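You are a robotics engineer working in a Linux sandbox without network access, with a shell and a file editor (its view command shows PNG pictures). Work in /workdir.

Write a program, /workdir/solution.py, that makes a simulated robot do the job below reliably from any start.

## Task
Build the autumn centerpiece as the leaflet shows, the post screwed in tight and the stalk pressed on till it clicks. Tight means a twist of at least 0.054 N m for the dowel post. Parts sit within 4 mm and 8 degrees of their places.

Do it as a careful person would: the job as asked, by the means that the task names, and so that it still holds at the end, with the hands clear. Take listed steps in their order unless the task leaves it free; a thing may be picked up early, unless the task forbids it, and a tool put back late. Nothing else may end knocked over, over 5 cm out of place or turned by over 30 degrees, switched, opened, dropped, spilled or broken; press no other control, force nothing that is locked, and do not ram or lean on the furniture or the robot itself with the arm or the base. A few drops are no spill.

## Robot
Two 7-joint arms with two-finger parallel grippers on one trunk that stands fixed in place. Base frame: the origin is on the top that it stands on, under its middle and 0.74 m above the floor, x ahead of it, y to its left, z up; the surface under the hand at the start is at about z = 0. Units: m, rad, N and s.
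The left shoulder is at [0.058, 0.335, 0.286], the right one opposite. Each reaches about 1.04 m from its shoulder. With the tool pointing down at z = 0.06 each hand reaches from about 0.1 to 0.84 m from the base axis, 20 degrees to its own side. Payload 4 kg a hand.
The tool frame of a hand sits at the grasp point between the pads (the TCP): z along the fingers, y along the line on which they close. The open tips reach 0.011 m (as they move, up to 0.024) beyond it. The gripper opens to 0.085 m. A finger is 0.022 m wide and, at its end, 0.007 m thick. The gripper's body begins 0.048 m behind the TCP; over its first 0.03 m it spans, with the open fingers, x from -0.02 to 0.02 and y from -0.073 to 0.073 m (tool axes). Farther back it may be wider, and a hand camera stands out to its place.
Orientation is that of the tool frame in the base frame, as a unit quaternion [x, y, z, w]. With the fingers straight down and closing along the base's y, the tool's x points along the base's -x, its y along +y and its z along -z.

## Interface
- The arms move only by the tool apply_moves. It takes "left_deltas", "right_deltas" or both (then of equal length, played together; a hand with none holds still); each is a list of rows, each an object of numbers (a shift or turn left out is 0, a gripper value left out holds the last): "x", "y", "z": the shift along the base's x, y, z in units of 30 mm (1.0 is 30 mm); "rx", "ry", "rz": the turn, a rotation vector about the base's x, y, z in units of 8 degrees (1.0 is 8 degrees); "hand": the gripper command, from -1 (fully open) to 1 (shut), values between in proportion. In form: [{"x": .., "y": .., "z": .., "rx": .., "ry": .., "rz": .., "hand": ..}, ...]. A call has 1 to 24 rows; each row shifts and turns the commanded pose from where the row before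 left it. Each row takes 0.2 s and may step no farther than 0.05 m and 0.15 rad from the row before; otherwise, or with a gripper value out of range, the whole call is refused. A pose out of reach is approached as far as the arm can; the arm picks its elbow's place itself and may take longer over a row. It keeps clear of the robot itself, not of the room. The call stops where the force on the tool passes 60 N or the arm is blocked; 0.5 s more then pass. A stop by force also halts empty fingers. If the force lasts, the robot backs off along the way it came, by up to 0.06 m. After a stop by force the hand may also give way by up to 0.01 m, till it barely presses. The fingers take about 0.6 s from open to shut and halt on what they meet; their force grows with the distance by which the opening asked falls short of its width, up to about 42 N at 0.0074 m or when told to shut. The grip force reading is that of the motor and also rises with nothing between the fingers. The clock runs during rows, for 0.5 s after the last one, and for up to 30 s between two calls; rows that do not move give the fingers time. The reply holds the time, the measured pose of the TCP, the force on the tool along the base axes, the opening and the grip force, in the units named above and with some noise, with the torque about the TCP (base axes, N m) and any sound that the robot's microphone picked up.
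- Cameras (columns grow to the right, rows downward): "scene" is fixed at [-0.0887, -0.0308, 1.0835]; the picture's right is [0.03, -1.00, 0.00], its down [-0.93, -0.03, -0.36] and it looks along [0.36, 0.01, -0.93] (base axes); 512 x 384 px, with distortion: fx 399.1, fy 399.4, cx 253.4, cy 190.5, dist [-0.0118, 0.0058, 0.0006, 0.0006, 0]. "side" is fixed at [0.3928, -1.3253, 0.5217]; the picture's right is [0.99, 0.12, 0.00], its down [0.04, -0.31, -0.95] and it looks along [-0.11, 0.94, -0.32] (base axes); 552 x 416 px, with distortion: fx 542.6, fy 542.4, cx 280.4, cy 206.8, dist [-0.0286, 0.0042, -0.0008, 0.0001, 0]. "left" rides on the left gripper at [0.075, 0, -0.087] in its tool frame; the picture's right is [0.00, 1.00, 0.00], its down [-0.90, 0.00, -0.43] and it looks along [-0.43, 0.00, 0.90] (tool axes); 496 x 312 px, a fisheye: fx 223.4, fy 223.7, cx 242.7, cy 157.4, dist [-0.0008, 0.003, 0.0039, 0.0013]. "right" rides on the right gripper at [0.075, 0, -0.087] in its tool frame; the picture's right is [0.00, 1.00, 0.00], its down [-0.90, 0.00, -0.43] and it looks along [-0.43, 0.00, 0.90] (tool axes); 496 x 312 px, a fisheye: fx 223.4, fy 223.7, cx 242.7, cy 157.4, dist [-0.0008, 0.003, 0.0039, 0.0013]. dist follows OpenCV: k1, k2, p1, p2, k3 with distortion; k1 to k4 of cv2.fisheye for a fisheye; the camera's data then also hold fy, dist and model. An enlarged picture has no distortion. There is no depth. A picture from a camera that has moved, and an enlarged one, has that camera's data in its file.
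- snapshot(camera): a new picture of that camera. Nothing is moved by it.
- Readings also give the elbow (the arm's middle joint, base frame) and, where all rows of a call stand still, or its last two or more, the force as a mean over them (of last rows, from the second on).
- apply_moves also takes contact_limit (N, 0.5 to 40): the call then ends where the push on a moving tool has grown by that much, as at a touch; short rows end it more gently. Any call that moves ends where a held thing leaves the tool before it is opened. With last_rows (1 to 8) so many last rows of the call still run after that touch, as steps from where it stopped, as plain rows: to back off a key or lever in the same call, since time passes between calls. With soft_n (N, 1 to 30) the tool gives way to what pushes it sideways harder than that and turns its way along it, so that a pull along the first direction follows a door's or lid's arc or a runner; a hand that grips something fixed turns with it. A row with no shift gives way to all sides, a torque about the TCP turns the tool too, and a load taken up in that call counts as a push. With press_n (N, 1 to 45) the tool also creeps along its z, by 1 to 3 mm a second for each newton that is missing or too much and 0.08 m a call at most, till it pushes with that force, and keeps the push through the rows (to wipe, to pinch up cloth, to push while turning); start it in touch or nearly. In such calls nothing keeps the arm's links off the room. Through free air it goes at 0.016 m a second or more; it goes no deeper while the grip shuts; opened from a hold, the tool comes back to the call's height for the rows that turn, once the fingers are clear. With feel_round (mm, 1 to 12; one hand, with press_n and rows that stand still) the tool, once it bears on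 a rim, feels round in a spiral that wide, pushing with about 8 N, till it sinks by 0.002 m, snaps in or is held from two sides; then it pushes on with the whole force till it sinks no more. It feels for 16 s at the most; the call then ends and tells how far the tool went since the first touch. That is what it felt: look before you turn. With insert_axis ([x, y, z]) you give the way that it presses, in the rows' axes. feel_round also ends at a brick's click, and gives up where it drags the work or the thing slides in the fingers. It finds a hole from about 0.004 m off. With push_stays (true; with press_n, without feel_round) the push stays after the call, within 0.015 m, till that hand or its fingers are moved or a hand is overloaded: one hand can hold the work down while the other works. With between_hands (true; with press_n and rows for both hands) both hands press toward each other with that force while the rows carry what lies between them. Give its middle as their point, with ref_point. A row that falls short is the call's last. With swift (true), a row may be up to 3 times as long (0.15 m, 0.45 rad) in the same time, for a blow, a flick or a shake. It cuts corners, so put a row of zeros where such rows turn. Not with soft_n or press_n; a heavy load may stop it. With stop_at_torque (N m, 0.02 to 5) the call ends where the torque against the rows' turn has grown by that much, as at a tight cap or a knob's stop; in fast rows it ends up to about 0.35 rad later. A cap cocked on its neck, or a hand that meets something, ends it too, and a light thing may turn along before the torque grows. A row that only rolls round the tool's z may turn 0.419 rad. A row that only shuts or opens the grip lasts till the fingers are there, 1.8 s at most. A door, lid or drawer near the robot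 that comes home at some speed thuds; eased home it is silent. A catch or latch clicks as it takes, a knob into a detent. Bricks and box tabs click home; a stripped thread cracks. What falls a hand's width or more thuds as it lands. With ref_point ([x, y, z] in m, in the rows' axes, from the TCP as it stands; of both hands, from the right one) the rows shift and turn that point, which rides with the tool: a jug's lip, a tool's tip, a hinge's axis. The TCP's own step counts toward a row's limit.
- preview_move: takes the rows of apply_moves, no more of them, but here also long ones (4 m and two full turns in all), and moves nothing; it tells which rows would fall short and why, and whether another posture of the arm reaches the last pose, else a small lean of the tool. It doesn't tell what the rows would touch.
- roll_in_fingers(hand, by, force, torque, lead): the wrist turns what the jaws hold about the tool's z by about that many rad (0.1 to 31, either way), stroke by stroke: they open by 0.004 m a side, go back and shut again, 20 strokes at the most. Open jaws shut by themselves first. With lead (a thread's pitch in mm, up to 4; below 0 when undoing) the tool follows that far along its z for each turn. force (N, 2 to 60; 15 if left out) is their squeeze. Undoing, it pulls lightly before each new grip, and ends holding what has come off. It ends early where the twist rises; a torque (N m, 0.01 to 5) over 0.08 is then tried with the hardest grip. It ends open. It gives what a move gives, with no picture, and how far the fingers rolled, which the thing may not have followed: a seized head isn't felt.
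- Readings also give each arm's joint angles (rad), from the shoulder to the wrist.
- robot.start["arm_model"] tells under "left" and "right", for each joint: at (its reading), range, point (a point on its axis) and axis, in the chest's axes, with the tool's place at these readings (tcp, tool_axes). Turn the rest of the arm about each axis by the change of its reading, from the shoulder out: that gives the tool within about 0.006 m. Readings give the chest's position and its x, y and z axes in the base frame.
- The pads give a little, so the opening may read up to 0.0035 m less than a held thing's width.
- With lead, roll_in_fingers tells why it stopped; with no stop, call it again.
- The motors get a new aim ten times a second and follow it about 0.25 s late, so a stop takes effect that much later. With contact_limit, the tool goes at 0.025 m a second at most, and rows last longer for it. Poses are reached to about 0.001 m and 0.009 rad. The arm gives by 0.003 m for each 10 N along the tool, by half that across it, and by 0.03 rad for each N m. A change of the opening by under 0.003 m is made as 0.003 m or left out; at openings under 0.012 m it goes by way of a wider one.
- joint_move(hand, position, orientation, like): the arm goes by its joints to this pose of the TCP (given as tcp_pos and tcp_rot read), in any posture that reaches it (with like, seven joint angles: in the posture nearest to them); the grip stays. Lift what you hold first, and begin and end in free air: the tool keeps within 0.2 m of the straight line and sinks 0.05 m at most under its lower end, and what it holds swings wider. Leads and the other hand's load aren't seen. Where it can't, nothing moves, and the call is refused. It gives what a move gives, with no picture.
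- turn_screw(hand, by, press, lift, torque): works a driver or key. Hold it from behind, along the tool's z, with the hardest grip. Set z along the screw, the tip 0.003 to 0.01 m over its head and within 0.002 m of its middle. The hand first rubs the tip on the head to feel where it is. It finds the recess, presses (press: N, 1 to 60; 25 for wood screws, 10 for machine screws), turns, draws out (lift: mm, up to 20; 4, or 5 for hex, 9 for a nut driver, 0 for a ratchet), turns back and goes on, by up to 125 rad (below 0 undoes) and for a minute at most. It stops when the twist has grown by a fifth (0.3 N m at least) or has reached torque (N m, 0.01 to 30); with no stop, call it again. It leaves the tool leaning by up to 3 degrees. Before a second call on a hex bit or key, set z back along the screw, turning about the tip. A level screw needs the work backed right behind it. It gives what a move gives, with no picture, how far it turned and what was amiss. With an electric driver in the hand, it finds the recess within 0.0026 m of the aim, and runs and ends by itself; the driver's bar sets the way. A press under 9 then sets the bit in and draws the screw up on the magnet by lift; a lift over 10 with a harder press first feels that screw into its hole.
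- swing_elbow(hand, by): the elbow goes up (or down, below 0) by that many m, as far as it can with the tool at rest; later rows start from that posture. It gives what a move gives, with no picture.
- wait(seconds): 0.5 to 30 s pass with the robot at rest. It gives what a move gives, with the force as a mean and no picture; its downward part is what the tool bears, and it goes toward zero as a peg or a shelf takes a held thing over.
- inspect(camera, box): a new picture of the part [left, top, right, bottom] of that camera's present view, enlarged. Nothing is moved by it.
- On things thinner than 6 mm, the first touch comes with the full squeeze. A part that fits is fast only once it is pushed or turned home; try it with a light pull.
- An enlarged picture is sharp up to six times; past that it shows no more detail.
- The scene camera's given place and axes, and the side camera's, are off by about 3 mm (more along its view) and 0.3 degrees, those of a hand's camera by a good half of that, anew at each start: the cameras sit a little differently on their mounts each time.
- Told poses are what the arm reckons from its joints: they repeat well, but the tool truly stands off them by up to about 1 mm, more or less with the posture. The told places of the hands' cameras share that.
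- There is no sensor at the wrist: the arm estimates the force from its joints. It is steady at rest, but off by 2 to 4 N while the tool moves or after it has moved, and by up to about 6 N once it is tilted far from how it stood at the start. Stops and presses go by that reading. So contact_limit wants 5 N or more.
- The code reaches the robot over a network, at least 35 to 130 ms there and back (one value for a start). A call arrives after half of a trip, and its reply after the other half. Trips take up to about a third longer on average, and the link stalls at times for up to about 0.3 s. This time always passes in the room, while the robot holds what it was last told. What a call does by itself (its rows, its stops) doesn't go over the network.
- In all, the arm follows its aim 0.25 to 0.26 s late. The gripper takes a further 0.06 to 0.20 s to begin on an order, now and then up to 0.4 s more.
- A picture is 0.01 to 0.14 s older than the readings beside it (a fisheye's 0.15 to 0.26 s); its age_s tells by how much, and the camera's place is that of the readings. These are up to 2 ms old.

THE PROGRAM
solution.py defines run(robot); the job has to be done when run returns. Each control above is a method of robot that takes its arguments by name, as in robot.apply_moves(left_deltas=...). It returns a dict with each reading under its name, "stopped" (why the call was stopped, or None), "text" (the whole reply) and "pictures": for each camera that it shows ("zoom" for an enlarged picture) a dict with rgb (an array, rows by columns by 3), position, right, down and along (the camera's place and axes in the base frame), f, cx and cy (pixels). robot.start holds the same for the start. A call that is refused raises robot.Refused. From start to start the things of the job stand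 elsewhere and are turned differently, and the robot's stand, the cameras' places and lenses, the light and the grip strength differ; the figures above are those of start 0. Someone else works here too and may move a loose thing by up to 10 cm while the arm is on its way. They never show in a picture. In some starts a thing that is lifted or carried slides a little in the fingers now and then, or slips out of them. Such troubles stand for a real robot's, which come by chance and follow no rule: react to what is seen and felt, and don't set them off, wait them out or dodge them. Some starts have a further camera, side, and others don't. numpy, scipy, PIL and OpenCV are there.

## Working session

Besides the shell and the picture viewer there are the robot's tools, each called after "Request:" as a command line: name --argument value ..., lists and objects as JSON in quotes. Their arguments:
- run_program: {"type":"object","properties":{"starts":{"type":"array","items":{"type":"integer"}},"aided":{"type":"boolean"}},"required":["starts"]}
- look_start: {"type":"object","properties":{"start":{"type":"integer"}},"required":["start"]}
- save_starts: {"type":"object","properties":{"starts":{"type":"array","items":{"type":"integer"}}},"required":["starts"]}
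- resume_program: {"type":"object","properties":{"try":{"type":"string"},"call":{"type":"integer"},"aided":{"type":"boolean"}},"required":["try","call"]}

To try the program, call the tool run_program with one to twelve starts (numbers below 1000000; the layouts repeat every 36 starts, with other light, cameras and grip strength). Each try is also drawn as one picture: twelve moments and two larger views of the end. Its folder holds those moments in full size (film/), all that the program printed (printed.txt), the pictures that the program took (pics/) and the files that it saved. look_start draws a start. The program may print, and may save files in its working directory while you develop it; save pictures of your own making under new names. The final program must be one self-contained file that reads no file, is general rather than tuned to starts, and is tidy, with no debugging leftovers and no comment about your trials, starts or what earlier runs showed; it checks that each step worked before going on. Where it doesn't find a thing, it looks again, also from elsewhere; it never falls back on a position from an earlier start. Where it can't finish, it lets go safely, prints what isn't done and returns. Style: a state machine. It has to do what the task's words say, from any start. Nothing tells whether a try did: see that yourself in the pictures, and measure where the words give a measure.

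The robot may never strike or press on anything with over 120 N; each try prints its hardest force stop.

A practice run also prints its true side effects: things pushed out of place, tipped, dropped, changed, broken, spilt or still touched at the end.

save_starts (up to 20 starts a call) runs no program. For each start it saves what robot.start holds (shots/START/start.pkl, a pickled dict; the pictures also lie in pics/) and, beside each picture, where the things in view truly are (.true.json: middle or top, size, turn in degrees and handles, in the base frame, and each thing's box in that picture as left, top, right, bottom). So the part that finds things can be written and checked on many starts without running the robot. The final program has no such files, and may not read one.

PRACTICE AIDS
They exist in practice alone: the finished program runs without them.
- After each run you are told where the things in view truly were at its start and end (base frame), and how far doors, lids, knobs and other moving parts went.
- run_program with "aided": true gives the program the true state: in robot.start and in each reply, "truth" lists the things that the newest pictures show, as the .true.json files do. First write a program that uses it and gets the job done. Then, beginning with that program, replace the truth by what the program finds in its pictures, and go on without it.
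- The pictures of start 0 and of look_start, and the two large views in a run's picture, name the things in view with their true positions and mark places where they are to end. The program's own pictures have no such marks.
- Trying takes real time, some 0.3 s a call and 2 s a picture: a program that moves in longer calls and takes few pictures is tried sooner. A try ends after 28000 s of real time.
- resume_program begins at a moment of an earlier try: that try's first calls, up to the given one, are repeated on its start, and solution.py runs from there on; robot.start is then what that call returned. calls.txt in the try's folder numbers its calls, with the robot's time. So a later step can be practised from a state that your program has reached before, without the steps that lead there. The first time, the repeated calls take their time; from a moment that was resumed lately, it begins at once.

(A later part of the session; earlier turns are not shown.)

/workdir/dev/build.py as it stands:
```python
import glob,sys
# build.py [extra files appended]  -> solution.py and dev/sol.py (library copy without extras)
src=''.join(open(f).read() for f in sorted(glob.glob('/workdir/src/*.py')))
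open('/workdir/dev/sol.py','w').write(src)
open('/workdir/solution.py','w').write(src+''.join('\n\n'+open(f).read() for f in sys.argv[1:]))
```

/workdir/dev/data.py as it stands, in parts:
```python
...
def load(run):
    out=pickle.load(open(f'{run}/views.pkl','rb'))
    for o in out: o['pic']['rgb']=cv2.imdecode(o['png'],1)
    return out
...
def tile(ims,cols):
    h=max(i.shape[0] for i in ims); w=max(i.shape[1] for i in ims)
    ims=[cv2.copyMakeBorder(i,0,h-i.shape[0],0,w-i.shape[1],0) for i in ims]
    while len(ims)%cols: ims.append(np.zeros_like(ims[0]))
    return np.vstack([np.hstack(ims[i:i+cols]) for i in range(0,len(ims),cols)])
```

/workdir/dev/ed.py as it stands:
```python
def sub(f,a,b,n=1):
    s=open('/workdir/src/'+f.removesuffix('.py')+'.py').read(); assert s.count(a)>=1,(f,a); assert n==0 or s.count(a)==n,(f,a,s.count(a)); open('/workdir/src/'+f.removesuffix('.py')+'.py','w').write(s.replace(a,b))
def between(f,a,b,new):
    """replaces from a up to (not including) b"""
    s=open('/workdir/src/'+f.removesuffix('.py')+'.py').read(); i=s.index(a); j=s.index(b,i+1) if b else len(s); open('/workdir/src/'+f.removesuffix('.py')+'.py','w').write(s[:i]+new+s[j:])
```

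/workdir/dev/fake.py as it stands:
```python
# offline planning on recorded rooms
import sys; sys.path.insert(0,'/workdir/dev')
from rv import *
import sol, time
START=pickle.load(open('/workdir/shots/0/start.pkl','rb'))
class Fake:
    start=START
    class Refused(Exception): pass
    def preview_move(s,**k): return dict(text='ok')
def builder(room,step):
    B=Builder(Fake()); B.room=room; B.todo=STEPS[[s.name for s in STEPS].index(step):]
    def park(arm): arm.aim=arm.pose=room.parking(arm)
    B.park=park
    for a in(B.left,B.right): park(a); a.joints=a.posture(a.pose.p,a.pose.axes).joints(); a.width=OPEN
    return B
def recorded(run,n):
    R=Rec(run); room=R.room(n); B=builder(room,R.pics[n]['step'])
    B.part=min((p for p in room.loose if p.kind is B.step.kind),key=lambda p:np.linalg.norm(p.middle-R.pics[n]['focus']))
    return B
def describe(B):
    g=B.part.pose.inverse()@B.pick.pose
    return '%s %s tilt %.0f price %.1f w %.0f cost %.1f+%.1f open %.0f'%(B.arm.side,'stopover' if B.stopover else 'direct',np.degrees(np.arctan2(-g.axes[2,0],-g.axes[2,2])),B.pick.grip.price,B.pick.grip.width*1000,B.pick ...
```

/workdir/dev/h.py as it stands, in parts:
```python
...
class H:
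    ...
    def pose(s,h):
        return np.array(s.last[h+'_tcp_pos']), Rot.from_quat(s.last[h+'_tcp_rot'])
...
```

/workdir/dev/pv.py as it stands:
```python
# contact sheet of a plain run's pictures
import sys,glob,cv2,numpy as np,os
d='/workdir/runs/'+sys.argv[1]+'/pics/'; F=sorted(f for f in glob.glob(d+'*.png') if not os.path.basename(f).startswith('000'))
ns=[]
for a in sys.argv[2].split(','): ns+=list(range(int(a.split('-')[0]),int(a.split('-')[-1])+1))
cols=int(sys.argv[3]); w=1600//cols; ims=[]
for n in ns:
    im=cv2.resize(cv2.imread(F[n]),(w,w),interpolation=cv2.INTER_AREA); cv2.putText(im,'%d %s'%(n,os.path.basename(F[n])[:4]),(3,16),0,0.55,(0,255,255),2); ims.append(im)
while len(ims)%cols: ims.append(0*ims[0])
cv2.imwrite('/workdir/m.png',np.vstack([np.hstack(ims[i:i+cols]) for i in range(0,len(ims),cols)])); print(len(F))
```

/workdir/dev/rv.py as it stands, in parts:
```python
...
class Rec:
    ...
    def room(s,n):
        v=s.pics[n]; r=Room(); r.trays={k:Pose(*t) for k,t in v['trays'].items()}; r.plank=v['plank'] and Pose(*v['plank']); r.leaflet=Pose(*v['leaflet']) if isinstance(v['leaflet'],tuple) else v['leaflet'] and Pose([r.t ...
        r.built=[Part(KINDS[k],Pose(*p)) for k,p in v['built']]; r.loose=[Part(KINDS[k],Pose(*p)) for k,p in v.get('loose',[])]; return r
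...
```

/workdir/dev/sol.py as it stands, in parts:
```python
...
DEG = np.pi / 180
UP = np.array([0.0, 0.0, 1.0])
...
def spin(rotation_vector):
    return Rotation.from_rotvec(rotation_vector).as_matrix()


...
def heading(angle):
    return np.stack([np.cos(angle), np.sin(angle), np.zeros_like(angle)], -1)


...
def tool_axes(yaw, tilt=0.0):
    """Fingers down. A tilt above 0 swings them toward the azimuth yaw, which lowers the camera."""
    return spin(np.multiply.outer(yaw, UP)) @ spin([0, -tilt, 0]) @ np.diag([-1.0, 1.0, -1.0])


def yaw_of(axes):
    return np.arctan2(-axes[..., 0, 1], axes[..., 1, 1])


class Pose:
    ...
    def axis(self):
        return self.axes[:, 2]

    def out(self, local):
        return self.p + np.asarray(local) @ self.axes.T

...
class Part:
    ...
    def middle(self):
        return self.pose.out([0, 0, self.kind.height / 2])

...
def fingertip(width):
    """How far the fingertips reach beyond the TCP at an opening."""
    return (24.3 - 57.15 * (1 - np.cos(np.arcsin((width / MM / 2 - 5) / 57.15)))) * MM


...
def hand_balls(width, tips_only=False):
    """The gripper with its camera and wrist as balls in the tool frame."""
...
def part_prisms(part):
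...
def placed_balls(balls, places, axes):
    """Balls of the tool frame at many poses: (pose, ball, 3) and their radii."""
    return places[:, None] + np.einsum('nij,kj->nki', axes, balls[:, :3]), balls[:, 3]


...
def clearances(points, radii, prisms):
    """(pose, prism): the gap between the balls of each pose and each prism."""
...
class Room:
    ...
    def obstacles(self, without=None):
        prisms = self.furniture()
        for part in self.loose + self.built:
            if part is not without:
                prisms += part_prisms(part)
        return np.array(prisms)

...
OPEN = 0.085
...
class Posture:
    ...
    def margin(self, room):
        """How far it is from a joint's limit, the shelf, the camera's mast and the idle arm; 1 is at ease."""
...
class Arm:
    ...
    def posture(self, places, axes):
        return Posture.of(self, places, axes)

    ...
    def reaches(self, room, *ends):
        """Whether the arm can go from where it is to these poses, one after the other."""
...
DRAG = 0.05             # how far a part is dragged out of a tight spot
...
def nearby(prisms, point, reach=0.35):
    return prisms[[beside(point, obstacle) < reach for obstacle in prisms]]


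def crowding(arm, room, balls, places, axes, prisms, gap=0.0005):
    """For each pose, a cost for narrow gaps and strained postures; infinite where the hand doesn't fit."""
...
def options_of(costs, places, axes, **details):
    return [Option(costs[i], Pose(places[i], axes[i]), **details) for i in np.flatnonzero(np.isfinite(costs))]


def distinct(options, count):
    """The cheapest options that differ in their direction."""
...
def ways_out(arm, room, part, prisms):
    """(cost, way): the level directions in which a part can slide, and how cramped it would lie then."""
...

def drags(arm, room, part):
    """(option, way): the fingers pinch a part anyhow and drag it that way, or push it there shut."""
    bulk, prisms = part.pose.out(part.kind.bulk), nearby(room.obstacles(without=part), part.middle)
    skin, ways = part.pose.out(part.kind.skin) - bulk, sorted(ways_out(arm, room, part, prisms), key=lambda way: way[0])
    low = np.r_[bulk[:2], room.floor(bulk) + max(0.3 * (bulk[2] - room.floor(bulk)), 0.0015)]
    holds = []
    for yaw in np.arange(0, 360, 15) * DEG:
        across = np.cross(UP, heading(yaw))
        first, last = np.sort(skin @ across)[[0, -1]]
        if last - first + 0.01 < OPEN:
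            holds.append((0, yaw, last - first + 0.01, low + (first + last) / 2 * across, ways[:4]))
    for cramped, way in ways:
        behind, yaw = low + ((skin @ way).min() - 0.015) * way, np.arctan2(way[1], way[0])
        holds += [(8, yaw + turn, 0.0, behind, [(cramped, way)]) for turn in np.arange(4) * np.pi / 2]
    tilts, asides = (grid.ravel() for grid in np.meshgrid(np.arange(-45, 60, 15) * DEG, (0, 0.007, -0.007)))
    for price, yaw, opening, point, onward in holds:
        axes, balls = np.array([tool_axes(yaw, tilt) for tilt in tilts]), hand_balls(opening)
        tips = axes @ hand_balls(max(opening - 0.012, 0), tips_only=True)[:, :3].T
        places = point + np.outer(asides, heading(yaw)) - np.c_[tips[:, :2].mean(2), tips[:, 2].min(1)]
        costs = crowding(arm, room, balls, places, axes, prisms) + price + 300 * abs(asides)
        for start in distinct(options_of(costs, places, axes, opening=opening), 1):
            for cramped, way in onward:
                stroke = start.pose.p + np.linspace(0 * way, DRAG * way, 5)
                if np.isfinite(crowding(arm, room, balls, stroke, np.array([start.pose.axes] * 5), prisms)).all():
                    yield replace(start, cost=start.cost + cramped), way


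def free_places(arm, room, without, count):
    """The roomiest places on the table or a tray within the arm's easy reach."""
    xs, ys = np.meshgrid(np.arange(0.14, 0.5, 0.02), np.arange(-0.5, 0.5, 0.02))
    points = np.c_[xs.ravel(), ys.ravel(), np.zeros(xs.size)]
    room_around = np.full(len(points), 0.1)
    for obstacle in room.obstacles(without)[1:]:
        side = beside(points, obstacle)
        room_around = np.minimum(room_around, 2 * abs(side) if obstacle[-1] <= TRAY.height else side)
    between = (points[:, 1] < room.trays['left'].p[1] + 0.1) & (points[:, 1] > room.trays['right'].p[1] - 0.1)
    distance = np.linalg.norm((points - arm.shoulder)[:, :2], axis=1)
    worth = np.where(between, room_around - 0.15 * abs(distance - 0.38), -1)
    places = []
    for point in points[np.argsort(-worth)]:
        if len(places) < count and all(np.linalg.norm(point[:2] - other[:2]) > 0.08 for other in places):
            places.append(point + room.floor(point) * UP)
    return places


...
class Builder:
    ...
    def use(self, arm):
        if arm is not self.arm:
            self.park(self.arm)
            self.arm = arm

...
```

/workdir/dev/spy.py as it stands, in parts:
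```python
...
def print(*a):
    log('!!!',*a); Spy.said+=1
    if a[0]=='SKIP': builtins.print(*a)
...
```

View /workdir/m.png

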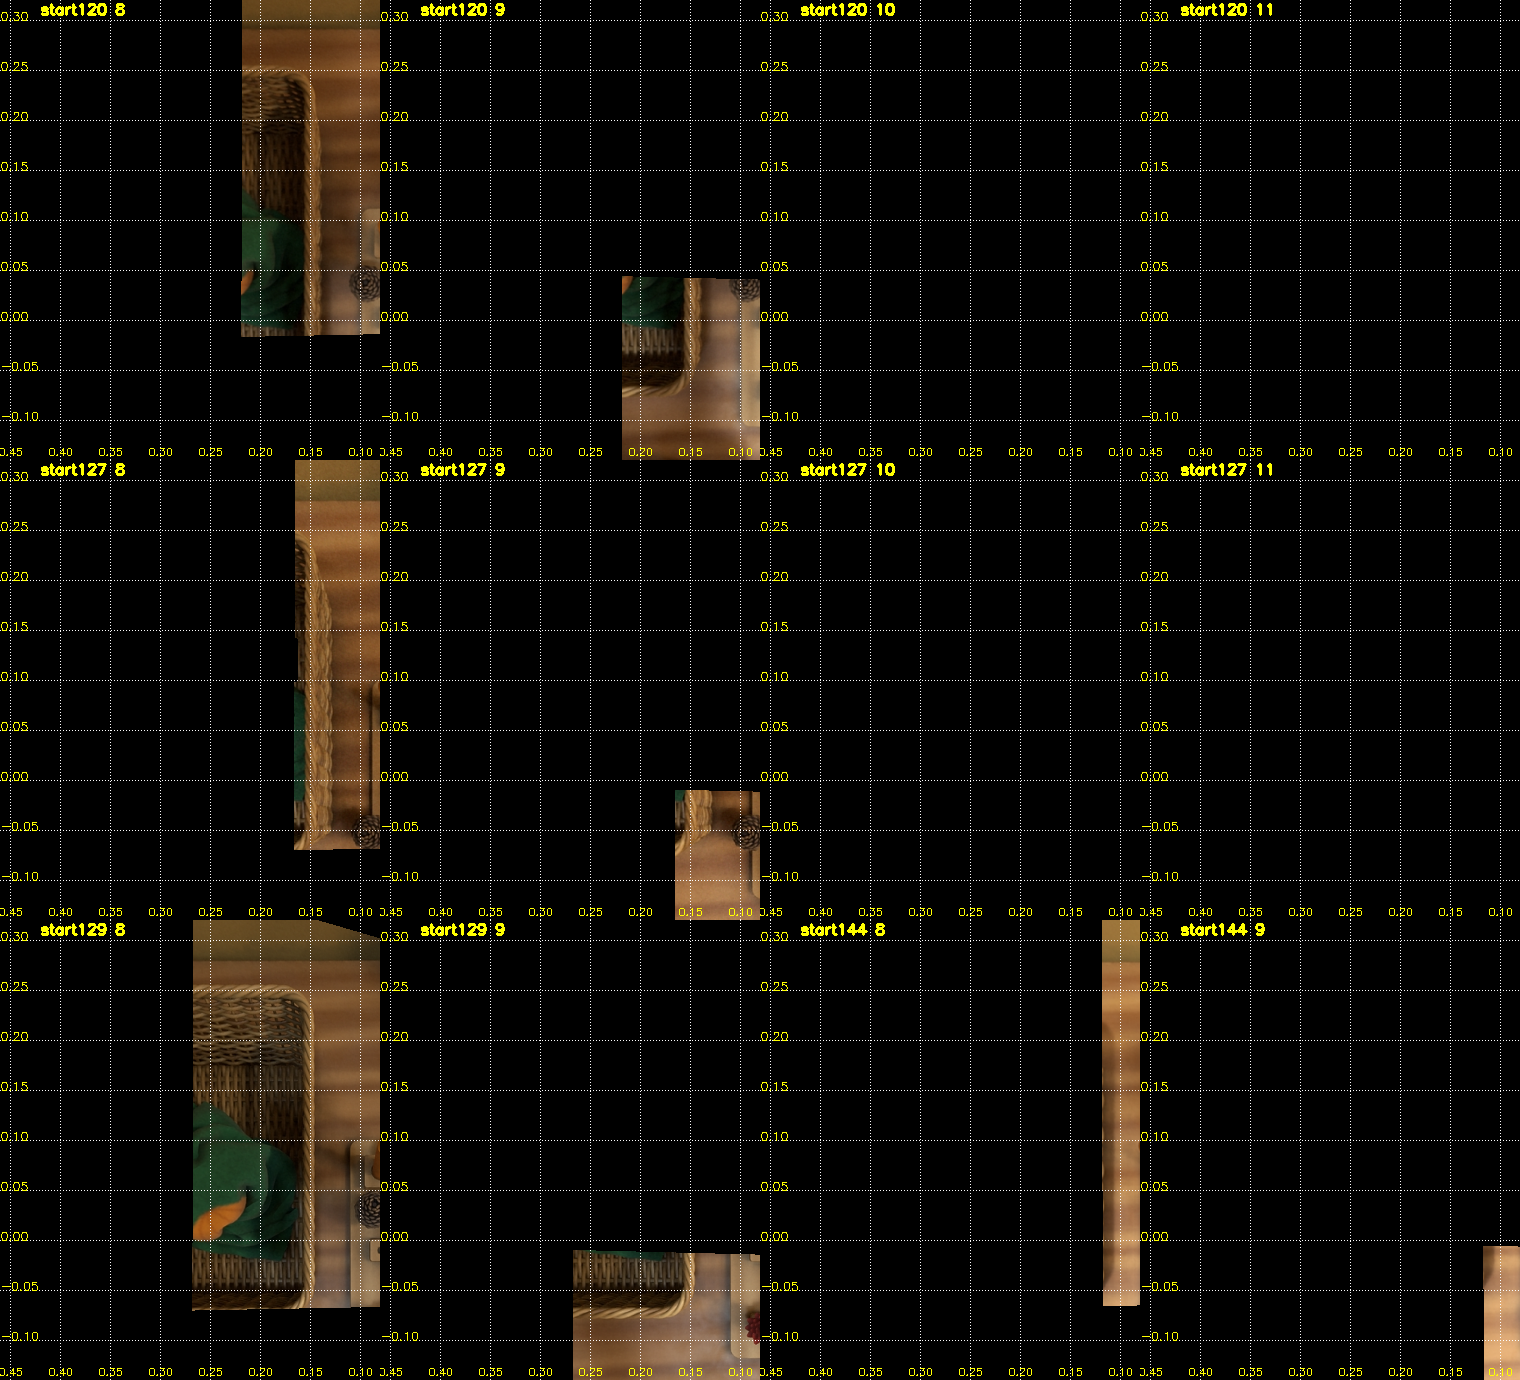

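```bash
cd /workdir/dev; python3 - <<'E'
from ed import *
between('f_plan','def drags(arm, room, part):','def free_places(','''def pinches(part, floor, ways):
    """(prices, points, yaws, opening, ways): where open fingers can straddle a part, in whatever way."""
    bulk = part.pose.out(part.kind.bulk)
    skin, low = part.pose.out(part.kind.skin) - bulk, np.r_[bulk[:2], floor + max(0.3 * (bulk[2] - floor), 0.0015)]
    asides = np.array([0, 0.007, -0.007])
    for yaw in np.arange(0, 360, 15) * DEG:
        across = np.cross(UP, heading(yaw))
        first, last = np.sort(skin @ across)[[0, -1]]
        if last - first + 0.01 < OPEN:
            points = low + (first + last) / 2 * across + np.outer(asides, heading(yaw))
            yield 300 * abs(asides), points, np.full(3, yaw), last - first + 0.01, ways[:4]


def pushes(part, floor, ways):
    """The same for shut fingers behind it, low down or half way up."""
    bulk, skin = part.pose.out(part.kind.bulk), part.pose.out(part.kind.skin)
    shares, gaps, turns = np.array(list(product((0.3, 1.2), (0.015, 0.024), np.arange(0, 360, 30) * DEG))).T
    heights = floor + np.maximum(shares * (bulk[2] - floor), 0.0015)
    prices = 3 + 3 * shares + 200 * gaps + 2 * abs(np.sin(2 * turns))
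    for cramped, way in ways:
        backs = np.where(skin[:, 2:] > heights - 0.004, (skin - bulk) @ way[:, None], 0).min(0) - gaps
        points = np.c_[(bulk + np.outer(backs, way))[:, :2], heights]
        yield prices, points, np.arctan2(way[1], way[0]) + turns, 0.0, [(cramped, way)]


def drags(arm, room, part):
    """(option, way): the fingers pinch a part and drag it that way, or push it there."""
    floor, prisms = room.floor(part.pose.out(part.kind.bulk)), nearby(room.obstacles(without=part), part.middle)
    ways = sorted(ways_out(arm, room, part, prisms), key=lambda way: way[0])
    for prices, points, yaws, opening, onward in [*pinches(part, floor, ways), *pushes(part, floor, ways)]:
        leans = list(product(np.arange(-45, 60, 15) * DEG, [0] if opening else np.arange(-30, 45, 15) * DEG))
        axes = np.concatenate([tool_axes(yaws, tilt) @ spin([roll, 0, 0]) for tilt, roll in leans])
        tips = axes @ hand_balls(max(opening - 0.012, 0), tips_only=True)[:, :3].T
        places = np.tile(points, (len(leans), 1)) - np.c_[tips[:, :2].mean(2), tips[:, 2].min(1)]
        balls, around = hand_balls(opening), prisms if opening else np.vstack([prisms, part_prisms(part)])
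        costs = crowding(arm, room, balls, places, axes, around) + np.tile(prices, len(leans)) + 4 * abs(axes[:, 2, 1])
        for start in distinct(options_of(costs, places, axes, opening=opening), 1 if opening else 3):
            for cramped, way in onward:
                stroke = start.pose.p + np.linspace(0 * way, DRAG * way, 5)
                if np.isfinite(crowding(arm, room, balls, stroke, np.array([start.pose.axes] * 5), prisms)).all():
                    yield replace(start, cost=start.cost + cramped), way


''')
E
cd ..; python3 dev/build.py; cd dev; cat > t55.py <<'E'
from fake import *
B=recorded(sys.argv[1],int(sys.argv[2])); room=B.room; part=B.part
print(part.kind.name,part.middle.round(3))
for arm in (B.left,B.right):
    t=time.time(); D=sorted(drags(arm,room,part),key=lambda d:d[0].cost)
    print(arm.side,len(D),time.time()-t)
    for o,w in D[:8]:
        B.use(arm); arm.width=o.opening
        print('  cost %.1f open %.0f way %.0f'%(o.cost,o.opening*1000,np.degrees(np.arctan2(w[1],w[0]))),'tip',(o.pose.out([0,0,fingertip(o.opening)])*1000).round(),'z',o.pose.axis.round(2),'yaw %.0f'%np.degrees(yaw_of(o.pose.axes)),arm.reaches(room,o.pose))
E
python3 t55.py 036_start32 75
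```

```text
red dahlia [0.18 0.4  0.01]
left 0 2.649768352508545
right 0 1.0041029453277588
```

```bash
cd /workdir; cat runs/036_start33/printed.txt | head; cut -c1-220 runs/036_start33/log.txt | head -40; grep -n "preview" runs/035_start33/calls.txt | head -12 | cut -c1-400
```

```text
SKIP candle at holder right
SKIP candle at holder left
   85     survey post 1.08 err [-3.4 -1.8  0.3] tilt 1/0
   85     survey large leaf 1.88 err [-2.6 -2.7  3.1] tilt 1/0
   85     survey orange pumpkin 1.11 err [6.3 7.5 7.5] tilt 28/0
   85     survey small leaf 1.65 err [-0.4  0.5 -4.1] tilt 0/0
   85     survey lilac pumpkin 2.00 err [-1.8  1.7 -2.7] tilt 0/0
   85     survey cream pumpkin 1.42 err [-4.4 -0.6  4.5] tilt 59/56
   85     survey stalk 1.00 at [ 290.6 -184.8   18.8] tilt 97
   85     survey cone 1.26 err [-1.9 -1.9  3.7] tilt 0/0
   85     survey holder 1.30 err [-1.7 -1.0  2.6] tilt 0/0
   85     survey holder 0.95 err [-225.4   48.1   -7.1] tilt 72/0
   85     survey yellow dahlia 1.53 err [-0.2  2.3  0.7] tilt 6/0
   85     survey red dahlia 1.49 err [-1.9 -2.6 -0.0] tilt 0/0
   85     survey pink dahlia 1.49 err [-1.5  0.9  1.3] tilt 3/0
   85     survey candle 1.67 err [-0.6  1.1  0.3] tilt 0/0
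   85     survey candle 1.58 err [-2.9 -2.9  0.5] tilt 0/0
   85     missing ['cone'] cast [ 3.1 -1.5 12.2  0.0] [ -6.8 -14.7  25.8   0.0]
   85 == post at post #38 real 106
   97     locate post pics [16, 17] 0.76(0.59)+0.50 err [-1.2 -0.3 -0.5] tilt 0/0
   97     preview: left hand would fall short: row 22, 23, 24 (row 22: joint 1 at its end (1 is at the shoulder); short by 0.009 m and 0.035 rad; another posture of the 
  110     plan right  tilt -20 price 5.0 w 10 cost 5.8+0.0 open 26 drop 0 #79
  126     load d[4.0 1.2 3.5] 1.7deg post pics [20] 0.80(0.80)+0.50 err [ 1.4  0.8 -2.4] tilt 2/1
  137     guide plank pics [21, 22] 1.35(1.28)+0.06 err [ 1.1  0.2 -0.6] tilt 0/0
  137     load d[-2.6 -0.7 -0.9] 1.2deg post pics [23] 0.78(0.78)+0.50 err [ 0.8 -0.1 -1.7] tilt 1/1
  141     load d[1.5 0.0 0.5] 0.7deg post pics [24] 0.76(0.76)+0.50 err [ 1.2 -0.0 -0.9] tilt 1/0
  141     guide plank pics [21, 22, 24] 1.11(0.89)+0.13 err [ 1.1  0.2 -0.5] tilt 0/0
  146     insert foot z 22.6 F [-2.2 -0.9  2.5] w 10.0 #103
  148     lower foot z 22.6 F [-3.6 -3.4 13.9] w 10.0 #104
  148    leave #104
  150 == post at post #106 real 173
  170     ~~ moved dowel post [287.0  27.0 115.0] -> [286.0  27.0  93.0] tilt 0 0 yaw -172.0 -173.0
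  174     locate post pics [25, 26] 0.92(0.76)+0.50 err [-3.6  2.0 -0.6] tilt 0/0
  174     plan left  tilt 0 price 0.0 w 10 cost 0.0+0.0 open 26 drop 0 #120
  195     load d[ 2.9  0.2 -0.0] 1.3deg post pics [29] 0.81(0.81)+0.50 err [-2.3  2.0 -2.2] tilt 1/1
  203     guide plank pics [30, 31] 1.37(1.29)+0.60 err [-2.1  2.5 -1.2] tilt 0/0
  203     load d[ 0.2 -0.1 -0.1] 0.2deg post pics [32] 0.83(0.83)+0.50 err [-1.8  1.6 -1.7] tilt 0/1
  207     load d[0.8 0.1 0.1] 0.4deg post pics [33] 0.82(0.82)+0.50 err [-1.6  1.5 -2.1] tilt 0/0
  207     guide plank pics [30, 31, 33] 1.16(0.99)+0.86 err [-2.0  2.5 -1.3] tilt 0/0
  212     insert foot z 22.7 F [ 0.5  0.1 -1.3] w 9.7 #147
  213     lower foot z 22.0 F [-0.2  1.5  9.8] w 9.7 #148
  213    screw #148
40:40 89.3 s preview_move
47:47 98.3 s preview_move
48:48 98.5 s preview_move
49:49 98.5 s preview_move
50:50 98.7 s preview_move
51:51 98.7 s preview_move
52:52 98.9 s preview_move
53:53 98.9 s preview_move
54:54 99.0 s preview_move
55:55 99.1 s preview_move
56:56 99.2 s preview_move
57:57 99.3 s preview_move
```

```bash
cd /workdir/dev; cat > t56.py <<'E'
from fake import *
B=recorded('036_start32',75); room=B.room; part=B.part
floor=0.0; prisms=nearby(room.obstacles(without=part),part.middle); own=np.array(part_prisms(part)); print(own.round(3))
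for arm in (B.right,B.left):
  ways=sorted(ways_out(arm,room,part,prisms),key=lambda w:w[0])
  for prices,points,yaws,opening,onward in pushes(part,floor,ways):
    L=list(product(np.arange(-45,60,15),np.arange(-30,45,15)))
    axes=np.concatenate([tool_axes(yaws,t*DEG)@spin([r*DEG,0,0]) for t,r in L])
    tips=axes@hand_balls(0,tips_only=True)[:,:3].T
    pts=np.tile(points,(len(L),1)); pl=pts-np.c_[tips[:,:2].mean(2),tips[:,2].min(1)]
    m=np.minimum(arm.posture(pl,axes).margin(room),arm.posture(pl+[0,0,0.1],axes).margin(room)); ok=np.flatnonzero(m>-0.2)
    if not len(ok): continue
    g=clearances(*placed_balls(hand_balls(0),pl[ok],axes[ok]),np.vstack([prisms,own]))
    w=onward[0][1]
    print(arm.side,'way %.0f'%np.degrees(np.arctan2(w[1],w[0])),len(ok),[(L[ok[i]//48],int(np.degrees(yaws[ok[i]%48])),(pts[ok[i]]*1000).round().tolist(),round(m[ok[i]],2),round(g[i].min()*1000),g[i].argmin()) for i in np.argsort(-g.min(1))[:2]])
E
python3 t56.py | sed 's/np.float64//g; s/np.int64//g'; grep -n "preview:" ../runs/036_start33/log.txt | cut -c1-420 | head; python3 - <<'E'
import pickle
S=pickle.load(open('/workdir/shots/0/start.pkl','rb'))
print([j['range'] for j in S['arm_model']['left']['joints']] if 'joints' in S['arm_model']['left'] else S['arm_model']['left'])
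E
sed -n 36,48p ../runs/036_start33/calls.txt | cut -c1-200; sed -n 40,70p ../runs/036_start33/log.txt | cut -c1-200
```

```text
[[ 0.18  0.42 -1.54  0.01  0.    0.    0.01]
 [ 0.18  0.41 -1.54  0.01  0.    0.    0.01]
 [ 0.18  0.4  -1.54  0.01  0.01  0.01  0.03]
 [ 0.19  0.38 -1.54  0.01  0.01  0.01  0.04]]
right way -120 78 [(((0), (-15)), 0, [203.0, 418.0, 21.0], (0.17), -5, (28)), (((0), (15)), 180, [203.0, 418.0, 21.0], (0.17), -5, (28))]
right way -100 73 [(((0), (15)), 170, [191.0, 420.0, 21.0], (-0.07), -3, (28)), (((0), (-15)), -10, [191.0, 420.0, 21.0], (-0.07), -5, (1))]
right way -140 70 [(((-15), (30)), 190, [209.0, 407.0, 21.0], (-0.09), -4, (8)), (((0), (30)), 160, [209.0, 407.0, 21.0], (-0.08), -9, (28))]
right way -160 63 [(((-15), (15)), -160, [216.0, 399.0, 5.0], (-0.07), -13, (8)), (((-15), (15)), -160, [216.0, 399.0, 21.0], (-0.07), -13, (8))]
right way 180 80 [(((-15), (30)), 180, [218.0, 388.0, 21.0], (0.04), -10, (8)), (((-15), (30)), 180, [218.0, 388.0, 5.0], (-0.08), -11, (8))]
right way 160 80 [(((-45), (-30)), 280, [216.0, 377.0, 5.0], (-0.1), -7, (8)), (((-45), (-30)), 280, [216.0, 377.0, 21.0], (-0.09), -7, (8))]
right way -80 72 [(((0), (15)), 190, [180.0, 420.0, 21.0], (0.34), -3, (28)), (((0), (30)), 190, [180.0, 420.0, 21.0], (0.32), -6, (8))]
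right way 140 76 [(((-45), (-15)), 260, [209.0, 368.0, 21.0], (-0.19), -1, (8)), (((45), (15)), 440, [209.0, 368.0, 21.0], (-0.19), -1, (8))]
right way 120 144 [(((-30), (-15)), 270, [205.0, 355.0, 5.0], (-0.06), 4, (29)), (((30), (15)), 450, [205.0, 355.0, 5.0], (-0.06), 4, (29))]
right way 100 169 [(((0), (-30)), 370, [192.0, 351.0, 21.0], (0.31), 9, (29)), (((0), (30)), 190, [192.0, 351.0, 21.0], (0.31), 8, (8))]
right way 80 179 [(((-45), (15)), 260, [179.0, 351.0, 21.0], (0.34), 9, (29)), (((45), (-15)), 80, [179.0, 351.0, 21.0], (0.34), 9, (29))]
left way 120 405 [(((45), (30)), 119, [204.0, 355.0, 21.0], (0.1), 4, (8)), (((-45), (-30)), 299, [204.0, 355.0, 21.0], (0.1), 4, (8))]
left way 100 347 [(((45), (30)), 130, [192.0, 351.0, 21.0], (0.63), 10, (29)), (((-45), (-30)), 310, [192.0, 351.0, 21.0], (0.35), 10, (29))]
left way 140 372 [(((45), (-30)), 410, [209.0, 368.0, 21.0], (0.4), -6, (8)), (((45), (-30)), 410, [209.0, 368.0, 5.0], (0.34), -6, (8))]
left way 80 309 [(((45), (-30)), 410, [179.0, 351.0, 21.0], (0.41), 9, (29)), (((-45), (30)), 230, [179.0, 351.0, 21.0], (0.29), 9, (29))]
left way 160 368 [(((45), (-15)), 430, [216.0, 377.0, 21.0], (-0.08), -19, (8)), (((45), (-15)), 430, [216.0, 377.0, 5.0], (-0.03), -19, (8))]
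left way -100 225 [(((-30), (-30)), -10, [190.0, 411.0, 21.0], (0.18), -27, (8)), (((-30), (-30)), -10, [191.0, 420.0, 21.0], (0.12), -30, (8))]
left way -120 246 [(((-45), (30)), -120, [199.0, 410.0, 21.0], (-0.08), -34, (8)), (((45), (-30)), 59, [199.0, 410.0, 21.0], (0.05), -34, (8))]
left way 180 351 [(((45), (-30)), 420, [218.0, 388.0, 21.0], (0.78), -31, (8)), (((-45), (30)), 239, [218.0, 388.0, 21.0], (0.35), -31, (8))]
left way -80 190 [(((-15), (-15)), 39, [174.0, 456.0, 5.0], (-0.05), -29, (8)), (((-15), (-15)), 39, [175.0, 447.0, 5.0], (-0.1), -31, (8))]
left way -140 307 [(((15), (0)), 190, [209.0, 407.0, 21.0], (-0.12), -28, (8)), (((-15), (-30)), 10, [209.0, 407.0, 21.0], (0.08), -34, (8))]
left way -160 322 [(((45), (-30)), 49, [216.0, 399.0, 21.0], (-0.13), -28, (8)), (((45), (-30)), 49, [216.0, 399.0, 5.0], (-0.2), -28, (8))]
19:   97     preview: left hand would fall short: row 22, 23, 24 (row 22: joint 1 at its end (1 is at the shoulder); short by 0.009 m and 0.035 rad; another posture of the 
{'at': [-0.32515, 0.53233, -0.93393, 1.47777, 0.4311, 1.35054, 2.50367], 'range': [[-3.05433, 3.05433], [-2.19911, 2.19911], [-3.05433, 3.05433], [0.03491, 2.53073], [-3.05433, 3.05433], [-2.04204, 2.04204], [-3.05433, 3.05433]], 'point': [[0.06, 0.33, -0.1283], [0.0583, 0.3351, 0.0], [0.1574, 0.3752, 0.1813], [0.2556, 0.4043, 0.3652], [0.416, 0.2784, 0.3218], [0.499, 0.2167, 0.2985], [0.4985, 0.2167, 0.131]], 'axis': [[0.0, 0.0, -1.0], [-0.3195, 0.9476, 0.0], [0.4809, 0.1621, 0.8616], [0.4664, 0.7849, -0.408], [0.7839, -0.5804, -0.2204], [0.595, 0.8037, -0.0005], [-0.0019, 0.0009, -1.0]], 'slides': [False, False, False, False, False, False, False], 'tcp': [0.4983, 0.2169, -0.011], 'tool_axes': [[-1.0, -0.0007, 0.0019], [-0.0007, 1.0, 0.0009], [-0.0019, 0.0009, -1.0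]]}
36 52.4 s inspect
37 52.5 s inspect
38 85.4 s apply_moves
39 89.2 s apply_moves
40 89.3 s preview_move
41 91.7 s apply_moves
42 94.1 s apply_moves
43 94.1 s inspect
44 96.7 s apply_moves
45 96.8 s inspect
46 97.0 s inspect
47 97.3 s preview_move
48 97.4 s preview_move
  213    screw #148
  276     roll_in_fingers #149  fingers rolled: 17.977|strokes: 6 F [ 0.0 -0.5 -0.7] z 154.6
  299     roll_in_fingers #150 the twist at the wrist rose to the torque asked for fingers rolled: 0.559|strokes: 2 F [ 2.3  0.5 -0.7] z 154.5
  311     roll_in_fingers #151 the twist at the wrist rose to the torque asked for fingers rolled: 0.035|strokes: 2 F [ 2.0 -0.1  0.2] z 154.5
  313 == review pink dahlia at dahlia right #153
  335     FAILED pink dahlia pics [35, 36] 0.25(0.25)+0.02 err [ 37.7 432.5  16.2] tilt 4/0
  335 !!! check: the pink dahlia does not sit
  335    recover #165
  337 == pink dahlia at dahlia right #167 real 321
  342     FAILED stalk pics [39] 0.86(0.86)+0.02 at [ 290.0 -186.4   19.3] tilt 97
  342 !!! locate: the pink dahlia is not where it was
  342    recover #173
  346 == pink dahlia at dahlia right #175 real 328
  360     locate pink dahlia pics [40, 41] 1.66(1.62)+0.77 err [ 0.6 -0.7 -0.1] tilt 0/0
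  360     plan right  tilt 20 price 0.0 w 41 cost 0.2+0.1 open 52 drop 0 #186
  373     load d[ 0.0  0.0 -0.0] 0.2deg pink dahlia pics [44] 1.80(1.80)+0.27 err [-0.1 -0.7 -0.8] tilt 0/0
  388     guide plank pics [45, 46] 1.10(1.02)+0.04 err [ 0.6  0.4 -1.2] tilt 0/0
  388     load d[-0.1  0.0  0.2] 0.2deg pink dahlia pics [47] 1.84(1.84)+0.39 err [ 0.0  0.1 -0.6] tilt 0/0
  394     load d[-0.0  0.0  0.0] 0.2deg pink dahlia pics [48] 1.85(1.85)+0.38 err [ 0.2  0.2 -0.5] tilt 0/1
  394     guide plank pics [45, 46, 48] 1.15(1.05)+0.04 err [ 0.6  0.3 -1.0] tilt 0/0
  400     insert foot z 21.7 F [-1.0  2.2 -0.6] w 40.8 #210
  403     lower foot z 14.3 F [-2.8  0.9  7.6] w 40.8 #212
  406     check pink dahlia pics [49] 1.35(1.35)+0.44 err [ 0.2  0.1 -0.9] tilt 0/0
  406 == review candle at holder right #215
  412     FAILED candle pics [51, 52] 0.13(0.12)+0.12 err [-169.3  242.7   14.1] tilt 10/0
  412 !!! check: the candle does not sit
  412    recover #221
  415 == candle at holder right #223 real 390
  420     FAILED yellow dahlia pics [55] 1.09(1.09)+0.07 err [-0.1 -0.6  1.4] tilt 6/0
  420 !!! locate: the candle is not where it was
  420    recover #229
```

```bash
cd /workdir; sed -n 19p runs/036_start33/log.txt; cat dev/spy.py; grep -h "preview:" runs/03[0-4]*/log.txt | sed 's/.*(row [0-9]*: //; s/;.*//' | sort | uniq -c | sort -rn | head
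```

```text
   97     preview: left hand would fall short: row 22, 23, 24 (row 22: joint 1 at its end (1 is at the shoulder); short by 0.009 m and 0.035 rad; another posture of the 
# practice-only recording: pictures, truth, fits, calls
import pickle,time,traceback,builtins
NAMES={'dowel post':POST,'large wooden leaf':LARGE_LEAF,'small wooden leaf':SMALL_LEAF,'orange wooden pumpkin':ORANGE,'lilac wooden pumpkin':LILAC,'cream wooden pumpkin':CREAM,'pegged pine cone':CONE,'candle holder':HOLDER,'red silk dahlia':RED,'yellow silk dahlia':YELLOW,'pink silk dahlia':PINK,'dinner candle':CANDLE,'centerpiece plank':PLANK}
np.set_printoptions(precision=1,suppress=True,linewidth=220,floatmode='fixed')
class Spy: log=None; clock=0; B=None; state=''; n=0; truth=None; out=None; calls=0; t0=time.time(); depth=0
def log(*a):
    Spy.log=Spy.log or open('log.txt','w'); builtins.print('%5.0f'%Spy.clock,*a,file=Spy.log,flush=True)
def print(*a):
    log('!!!',*a); Spy.said+=1
    if a[0]=='SKIP': builtins.print(*a)
class TimeUp(Exception): pass
Spy.cap=3900
Spy.said=0; Spy.where=[]
def watch(T):
    B=Spy.B; busy=B.todo and Spy.state not in('choose','locate','search','survey','plan') and B.step.kind
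    for t in T:
        kind=NAMES.get(t['name']); same=[w for w in Spy.where if w['name']==t['name']]; twins=2 if kind in(CONE,HOLDER,CANDLE) else 1
        d=[np.linalg.norm(np.subtract(w['centre'],t['centre'])) for w in same]
        if not same or (min(d)>0.03 and len(same)<twins): Spy.where.append(dict(t)); continue
        if kind is busy and (B.arm.load or Spy.state!='grasp'):
            if min(d)>0.003: min(same,key=lambda w:w.get('age',1e9) if twins>1 and 'age' in w and w['step']==B.step.name else 1e6+np.linalg.norm(np.subtract(w['centre'],B.part.middle))).update(t,age=0,step=B.step.name)
            continue
        w=same[int(np.argmin(d))]
        if min(d)>0.006 or abs(w.get('tilt',0)-t.get('tilt',0))>10:
            if not any(p.kind is kind and np.linalg.norm(p.middle-t['centre'])<0.006 for p in B.room.built): log('    ~~ moved',t['name'],np.array(w['centre'])*1000,'->',np.array(t['centre'])*1000,'tilt',w.get('tilt'),t.get('tilt'),'yaw',w.get('yaw'),t.get('yaw'))
            w.update(t)
def keep(rec):
    Spy.out=Spy.out or open('rec.pkl','wb'); pickle.dump(rec,Spy.out); Spy.out.flush()
def pp(p): return (p.p,p.axes)
class Tap:
    def __init__(s,robot): s._r=robot; s.start=robot.start; s.Refused=robot.Refused
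    def __getattr__(s,name):
        def f(**k):
            if time.time()-Spy.t0>Spy.cap: raise TimeUp()
            r=getattr(s._r,name)(**k); Spy.calls+=1; Spy.clock=r.get('clock',Spy.clock) or Spy.clock
            if r.get('truth') is not None and name=='inspect': Spy.truth=r['truth']; watch(Spy.truth)
            if 'left_wrist_force' in r: Spy.F={a:np.array(r[a+'_wrist_force']) for a in('left','right')}
            if name=='inspect': Spy.raw=r['pictures']['zoom']
            extra=[l for l in r['text'].split('\n') if l.strip() and not l.startswith(('clock','left_','right_','chest','stopped')) and not any(w in l for w in('joints allow','head pan','hardest press')) and name!='swing_elbow'] if name not in('inspect','preview_move') else []
            if name=='preview_move' and 'fall short' in r['text']:
                if Spy.clock!=getattr(Spy,'pv',0): log('    preview:',r['text'][:150].replace('\n',' '))
                Spy.pv=Spy.clock
            elif name=='joint_move': log('    joint_move #%d'%Spy.calls,r['stopped'])
            elif r['stopped'] and name not in('preview_move','swing_elbow') or extra:
                a=Spy.B.arm.side; log('   ',name,'#%d'%Spy.calls,(r['stopped'] or '').split(';')[0].replace('the force on the tool changed by as much as was asked','touch')[:110],'|'.join(extra)[:160],'F',np.array(r[a+'_wrist_force']),'z %.1f'%(r[a+'_tcp_pos'][2]*1000))
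            return r
        return f
_picture=Arm.picture
def picture(s,box,focus):
    P=_picture(s,box,focus); P.n=Spy.n; P.truth=Spy.truth; Spy.n+=1; B=Spy.B
    keep(dict(type='pic',n=P.n,state=Spy.state,step=B.step.name if B.todo else '',side=s.side,cast=s.cast,loose=[(p.kind.name,pp(p.pose)) for p in B.room.loose],png=cv2.imencode('.png',Spy.raw['rgb'])[1],pic={k:Spy.raw[k] for k in('f','cx','cy')},camera=pp(P.camera),tool=pp(P.tool),width=P.opening,focus=focus,truth=Spy.truth,load=P.load and (P.load.kind.name,pp(P.load.pose)),built=[(p.kind.name,pp(p.pose)) for p in B.room.built],plank=B.room.plank and pp(B.room.plank),trays={k:pp(t) for k,t in B.room.trays.items()},leaflet=B.room.leaflet and pp(B.room.leaflet)))
    return P
Arm.picture=picture
def vs_truth(kind,pose,T):
    m=pose.out([0,0,0.054 if kind is CANDLE else kind.height/2]); c=[t for t in T or [] if NAMES.get(t['name']) is kind]
    if not c: return 'at %s tilt %.0f'%(m*1000,np.degrees(np.arccos(pose.axis[2])))
    t=min(c,key=lambda t:np.linalg.norm(m-t['centre']))
    return 'err %s tilt %.0f/%d'%((m-t['centre'])*1000,np.degrees(np.arccos(np.clip(pose.axis[2],-1,1))),t['tilt'])
_fit_part=fit_part; FITS=[]
def fit_part(kind,pose,motions,pictures,*a,**k):
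    f=_fit_part(kind,pose,motions,pictures,*a,**k); FITS.append((kind,f,pictures)); return f
def note(tag,kind,pose):
    c=[x for x in FITS if x[0] is kind]; k,f,P=min(c[::-1],key=lambda x:np.linalg.norm(x[1].pose.p-pose.p))
    keep(dict(type='fit',tag=tag,kind=kind.name,pose=pp(f.pose),pics=[p.n for p in P],support=f.support,fill=f.fill,state=Spy.state))
    log('   ',tag,kind.name,'pics',[p.n for p in P],'%.2f(%.2f)+%.2f'%(f.support,f.weakest,f.fill),vs_truth(kind,f.pose,P[-1].truth)); FITS.clear()
def spy(name,after=None,is_state=True):
    old=getattr(Builder,name)
    def f(s,*a,**k):
        if is_state:
            Spy.state=name
            if name=='choose' and s.todo: log('==',s.step.name,'#%d'%Spy.calls,'real %.0f'%(time.time()-Spy.t0))
            elif name=='review': log('== review',s.doubted[-1].name,'#%d'%Spy.calls)
            elif name in('search','resurvey','recover','set_down','leave','press','screw','drag'): log('  ',name,'#%d'%Spy.calls)
        before=s.arm.load and s.arm.load.pose
        try: r=old(s,*a,**k)
        except Trouble:
            if FITS and name in('grasp','see_load','see_guide','locate','check'): note('FAILED',FITS[-1][0],FITS[-1][1].pose)
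            raise
        try: after and after(s,before)
        except Exception as e: log('    (hook failed)',name,repr(e))
        return r
    f.__name__=name; setattr(Builder,name,f)
def after_survey(s,_):
    for p in s.room.loose:
        c=[x for x in FITS if x[1].pose is p.pose][0]; log('    survey',p.kind.name,'%.2f'%c[1].score,vs_truth(p.kind,p.pose,[t for P in c[2] for t in P.truth or []]))
    log('    missing',[k.name for k in s.missing()],'cast',s.left.cast*100,s.right.cast*100); FITS.clear()
def after_load(s,before):
    now=s.arm.load.pose; note('load d%s %.1fdeg'%((now.p-before.p)*1000,np.degrees(np.arccos(min(1,now.axis@before.axis)))),s.arm.load.kind,s.arm.held().pose)
def after_guide(s,_): note('guide',s.step.guide,FITS[-1][1].pose)
def after_plan(s,_):
    g=s.part.pose.inverse()@s.pick.pose; log('    plan',s.arm.side,'stopover' if s.stopover else '','tilt %.0f'%np.degrees(np.arctan2(-g.axes[2,0],-g.axes[2,2])),'price %.1f w %.0f'%(s.pick.grip.price,s.pick.grip.width*1000),'cost %.1f+%.1f open %.0f drop %.0f'%(s.pick.cost,s.place.cost,s.pick.opening*1000,s.place.drop*1000),'#%d'%Spy.calls)
def after_depth(s,_):
    if s.arm.load: log('    %s foot z %.1f'%(Spy.state,s.arm.held().pose.p[2]*1000),'F',Spy.F[s.arm.side],'w %.1f'%(s.arm.width*1000),'#%d'%Spy.calls)
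for n in('review','abandon','drag','calibrate','done','resurvey','choose','search','grasp','carry','screw','press','release','set_down','leave','recover'): spy(n)
spy('survey',after_survey); spy('locate',lambda s,_:note('locate',s.part.kind,s.part.pose)); spy('plan',after_plan)
spy('insert',after_depth); spy('lower',after_depth); spy('check',lambda s,_:note('check',FITS[-1][0],FITS[-1][1].pose))
spy('see_load',after_load,False); spy('see_guide',after_guide,False)
TRIES=9
_finish=Builder.finish
def finish(s):
    if not s.todo or s.todo[0].kind is POST: return _finish(s)
    print('SKIP',s.step.name); s.todo.pop(0); s.troubles=0; s.last_seen=None; return s.choose
Builder.finish=finish
def run(robot):
    Spy.B=Builder(Tap(robot))
    try: Spy.B.run()
    except TimeUp: log('!!! time is up')
    except Exception: log(traceback.format_exc()); raise
    log('END',len(Spy.B.todo),'real %.0f'%(time.time()-Spy.t0))
      9 joint 1 at its end (1 is at the shoulder)
      3 the arm would meet the robot's body
      1 joint 1, 7 at its end (1 is at the shoulder)
```

```bash
cd /workdir; grep -h "joint_move" runs/0[23]*/log.txt | wc -l; python3 dev/pv.py 035_start33 62-93 8
```

```text
12
156
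```

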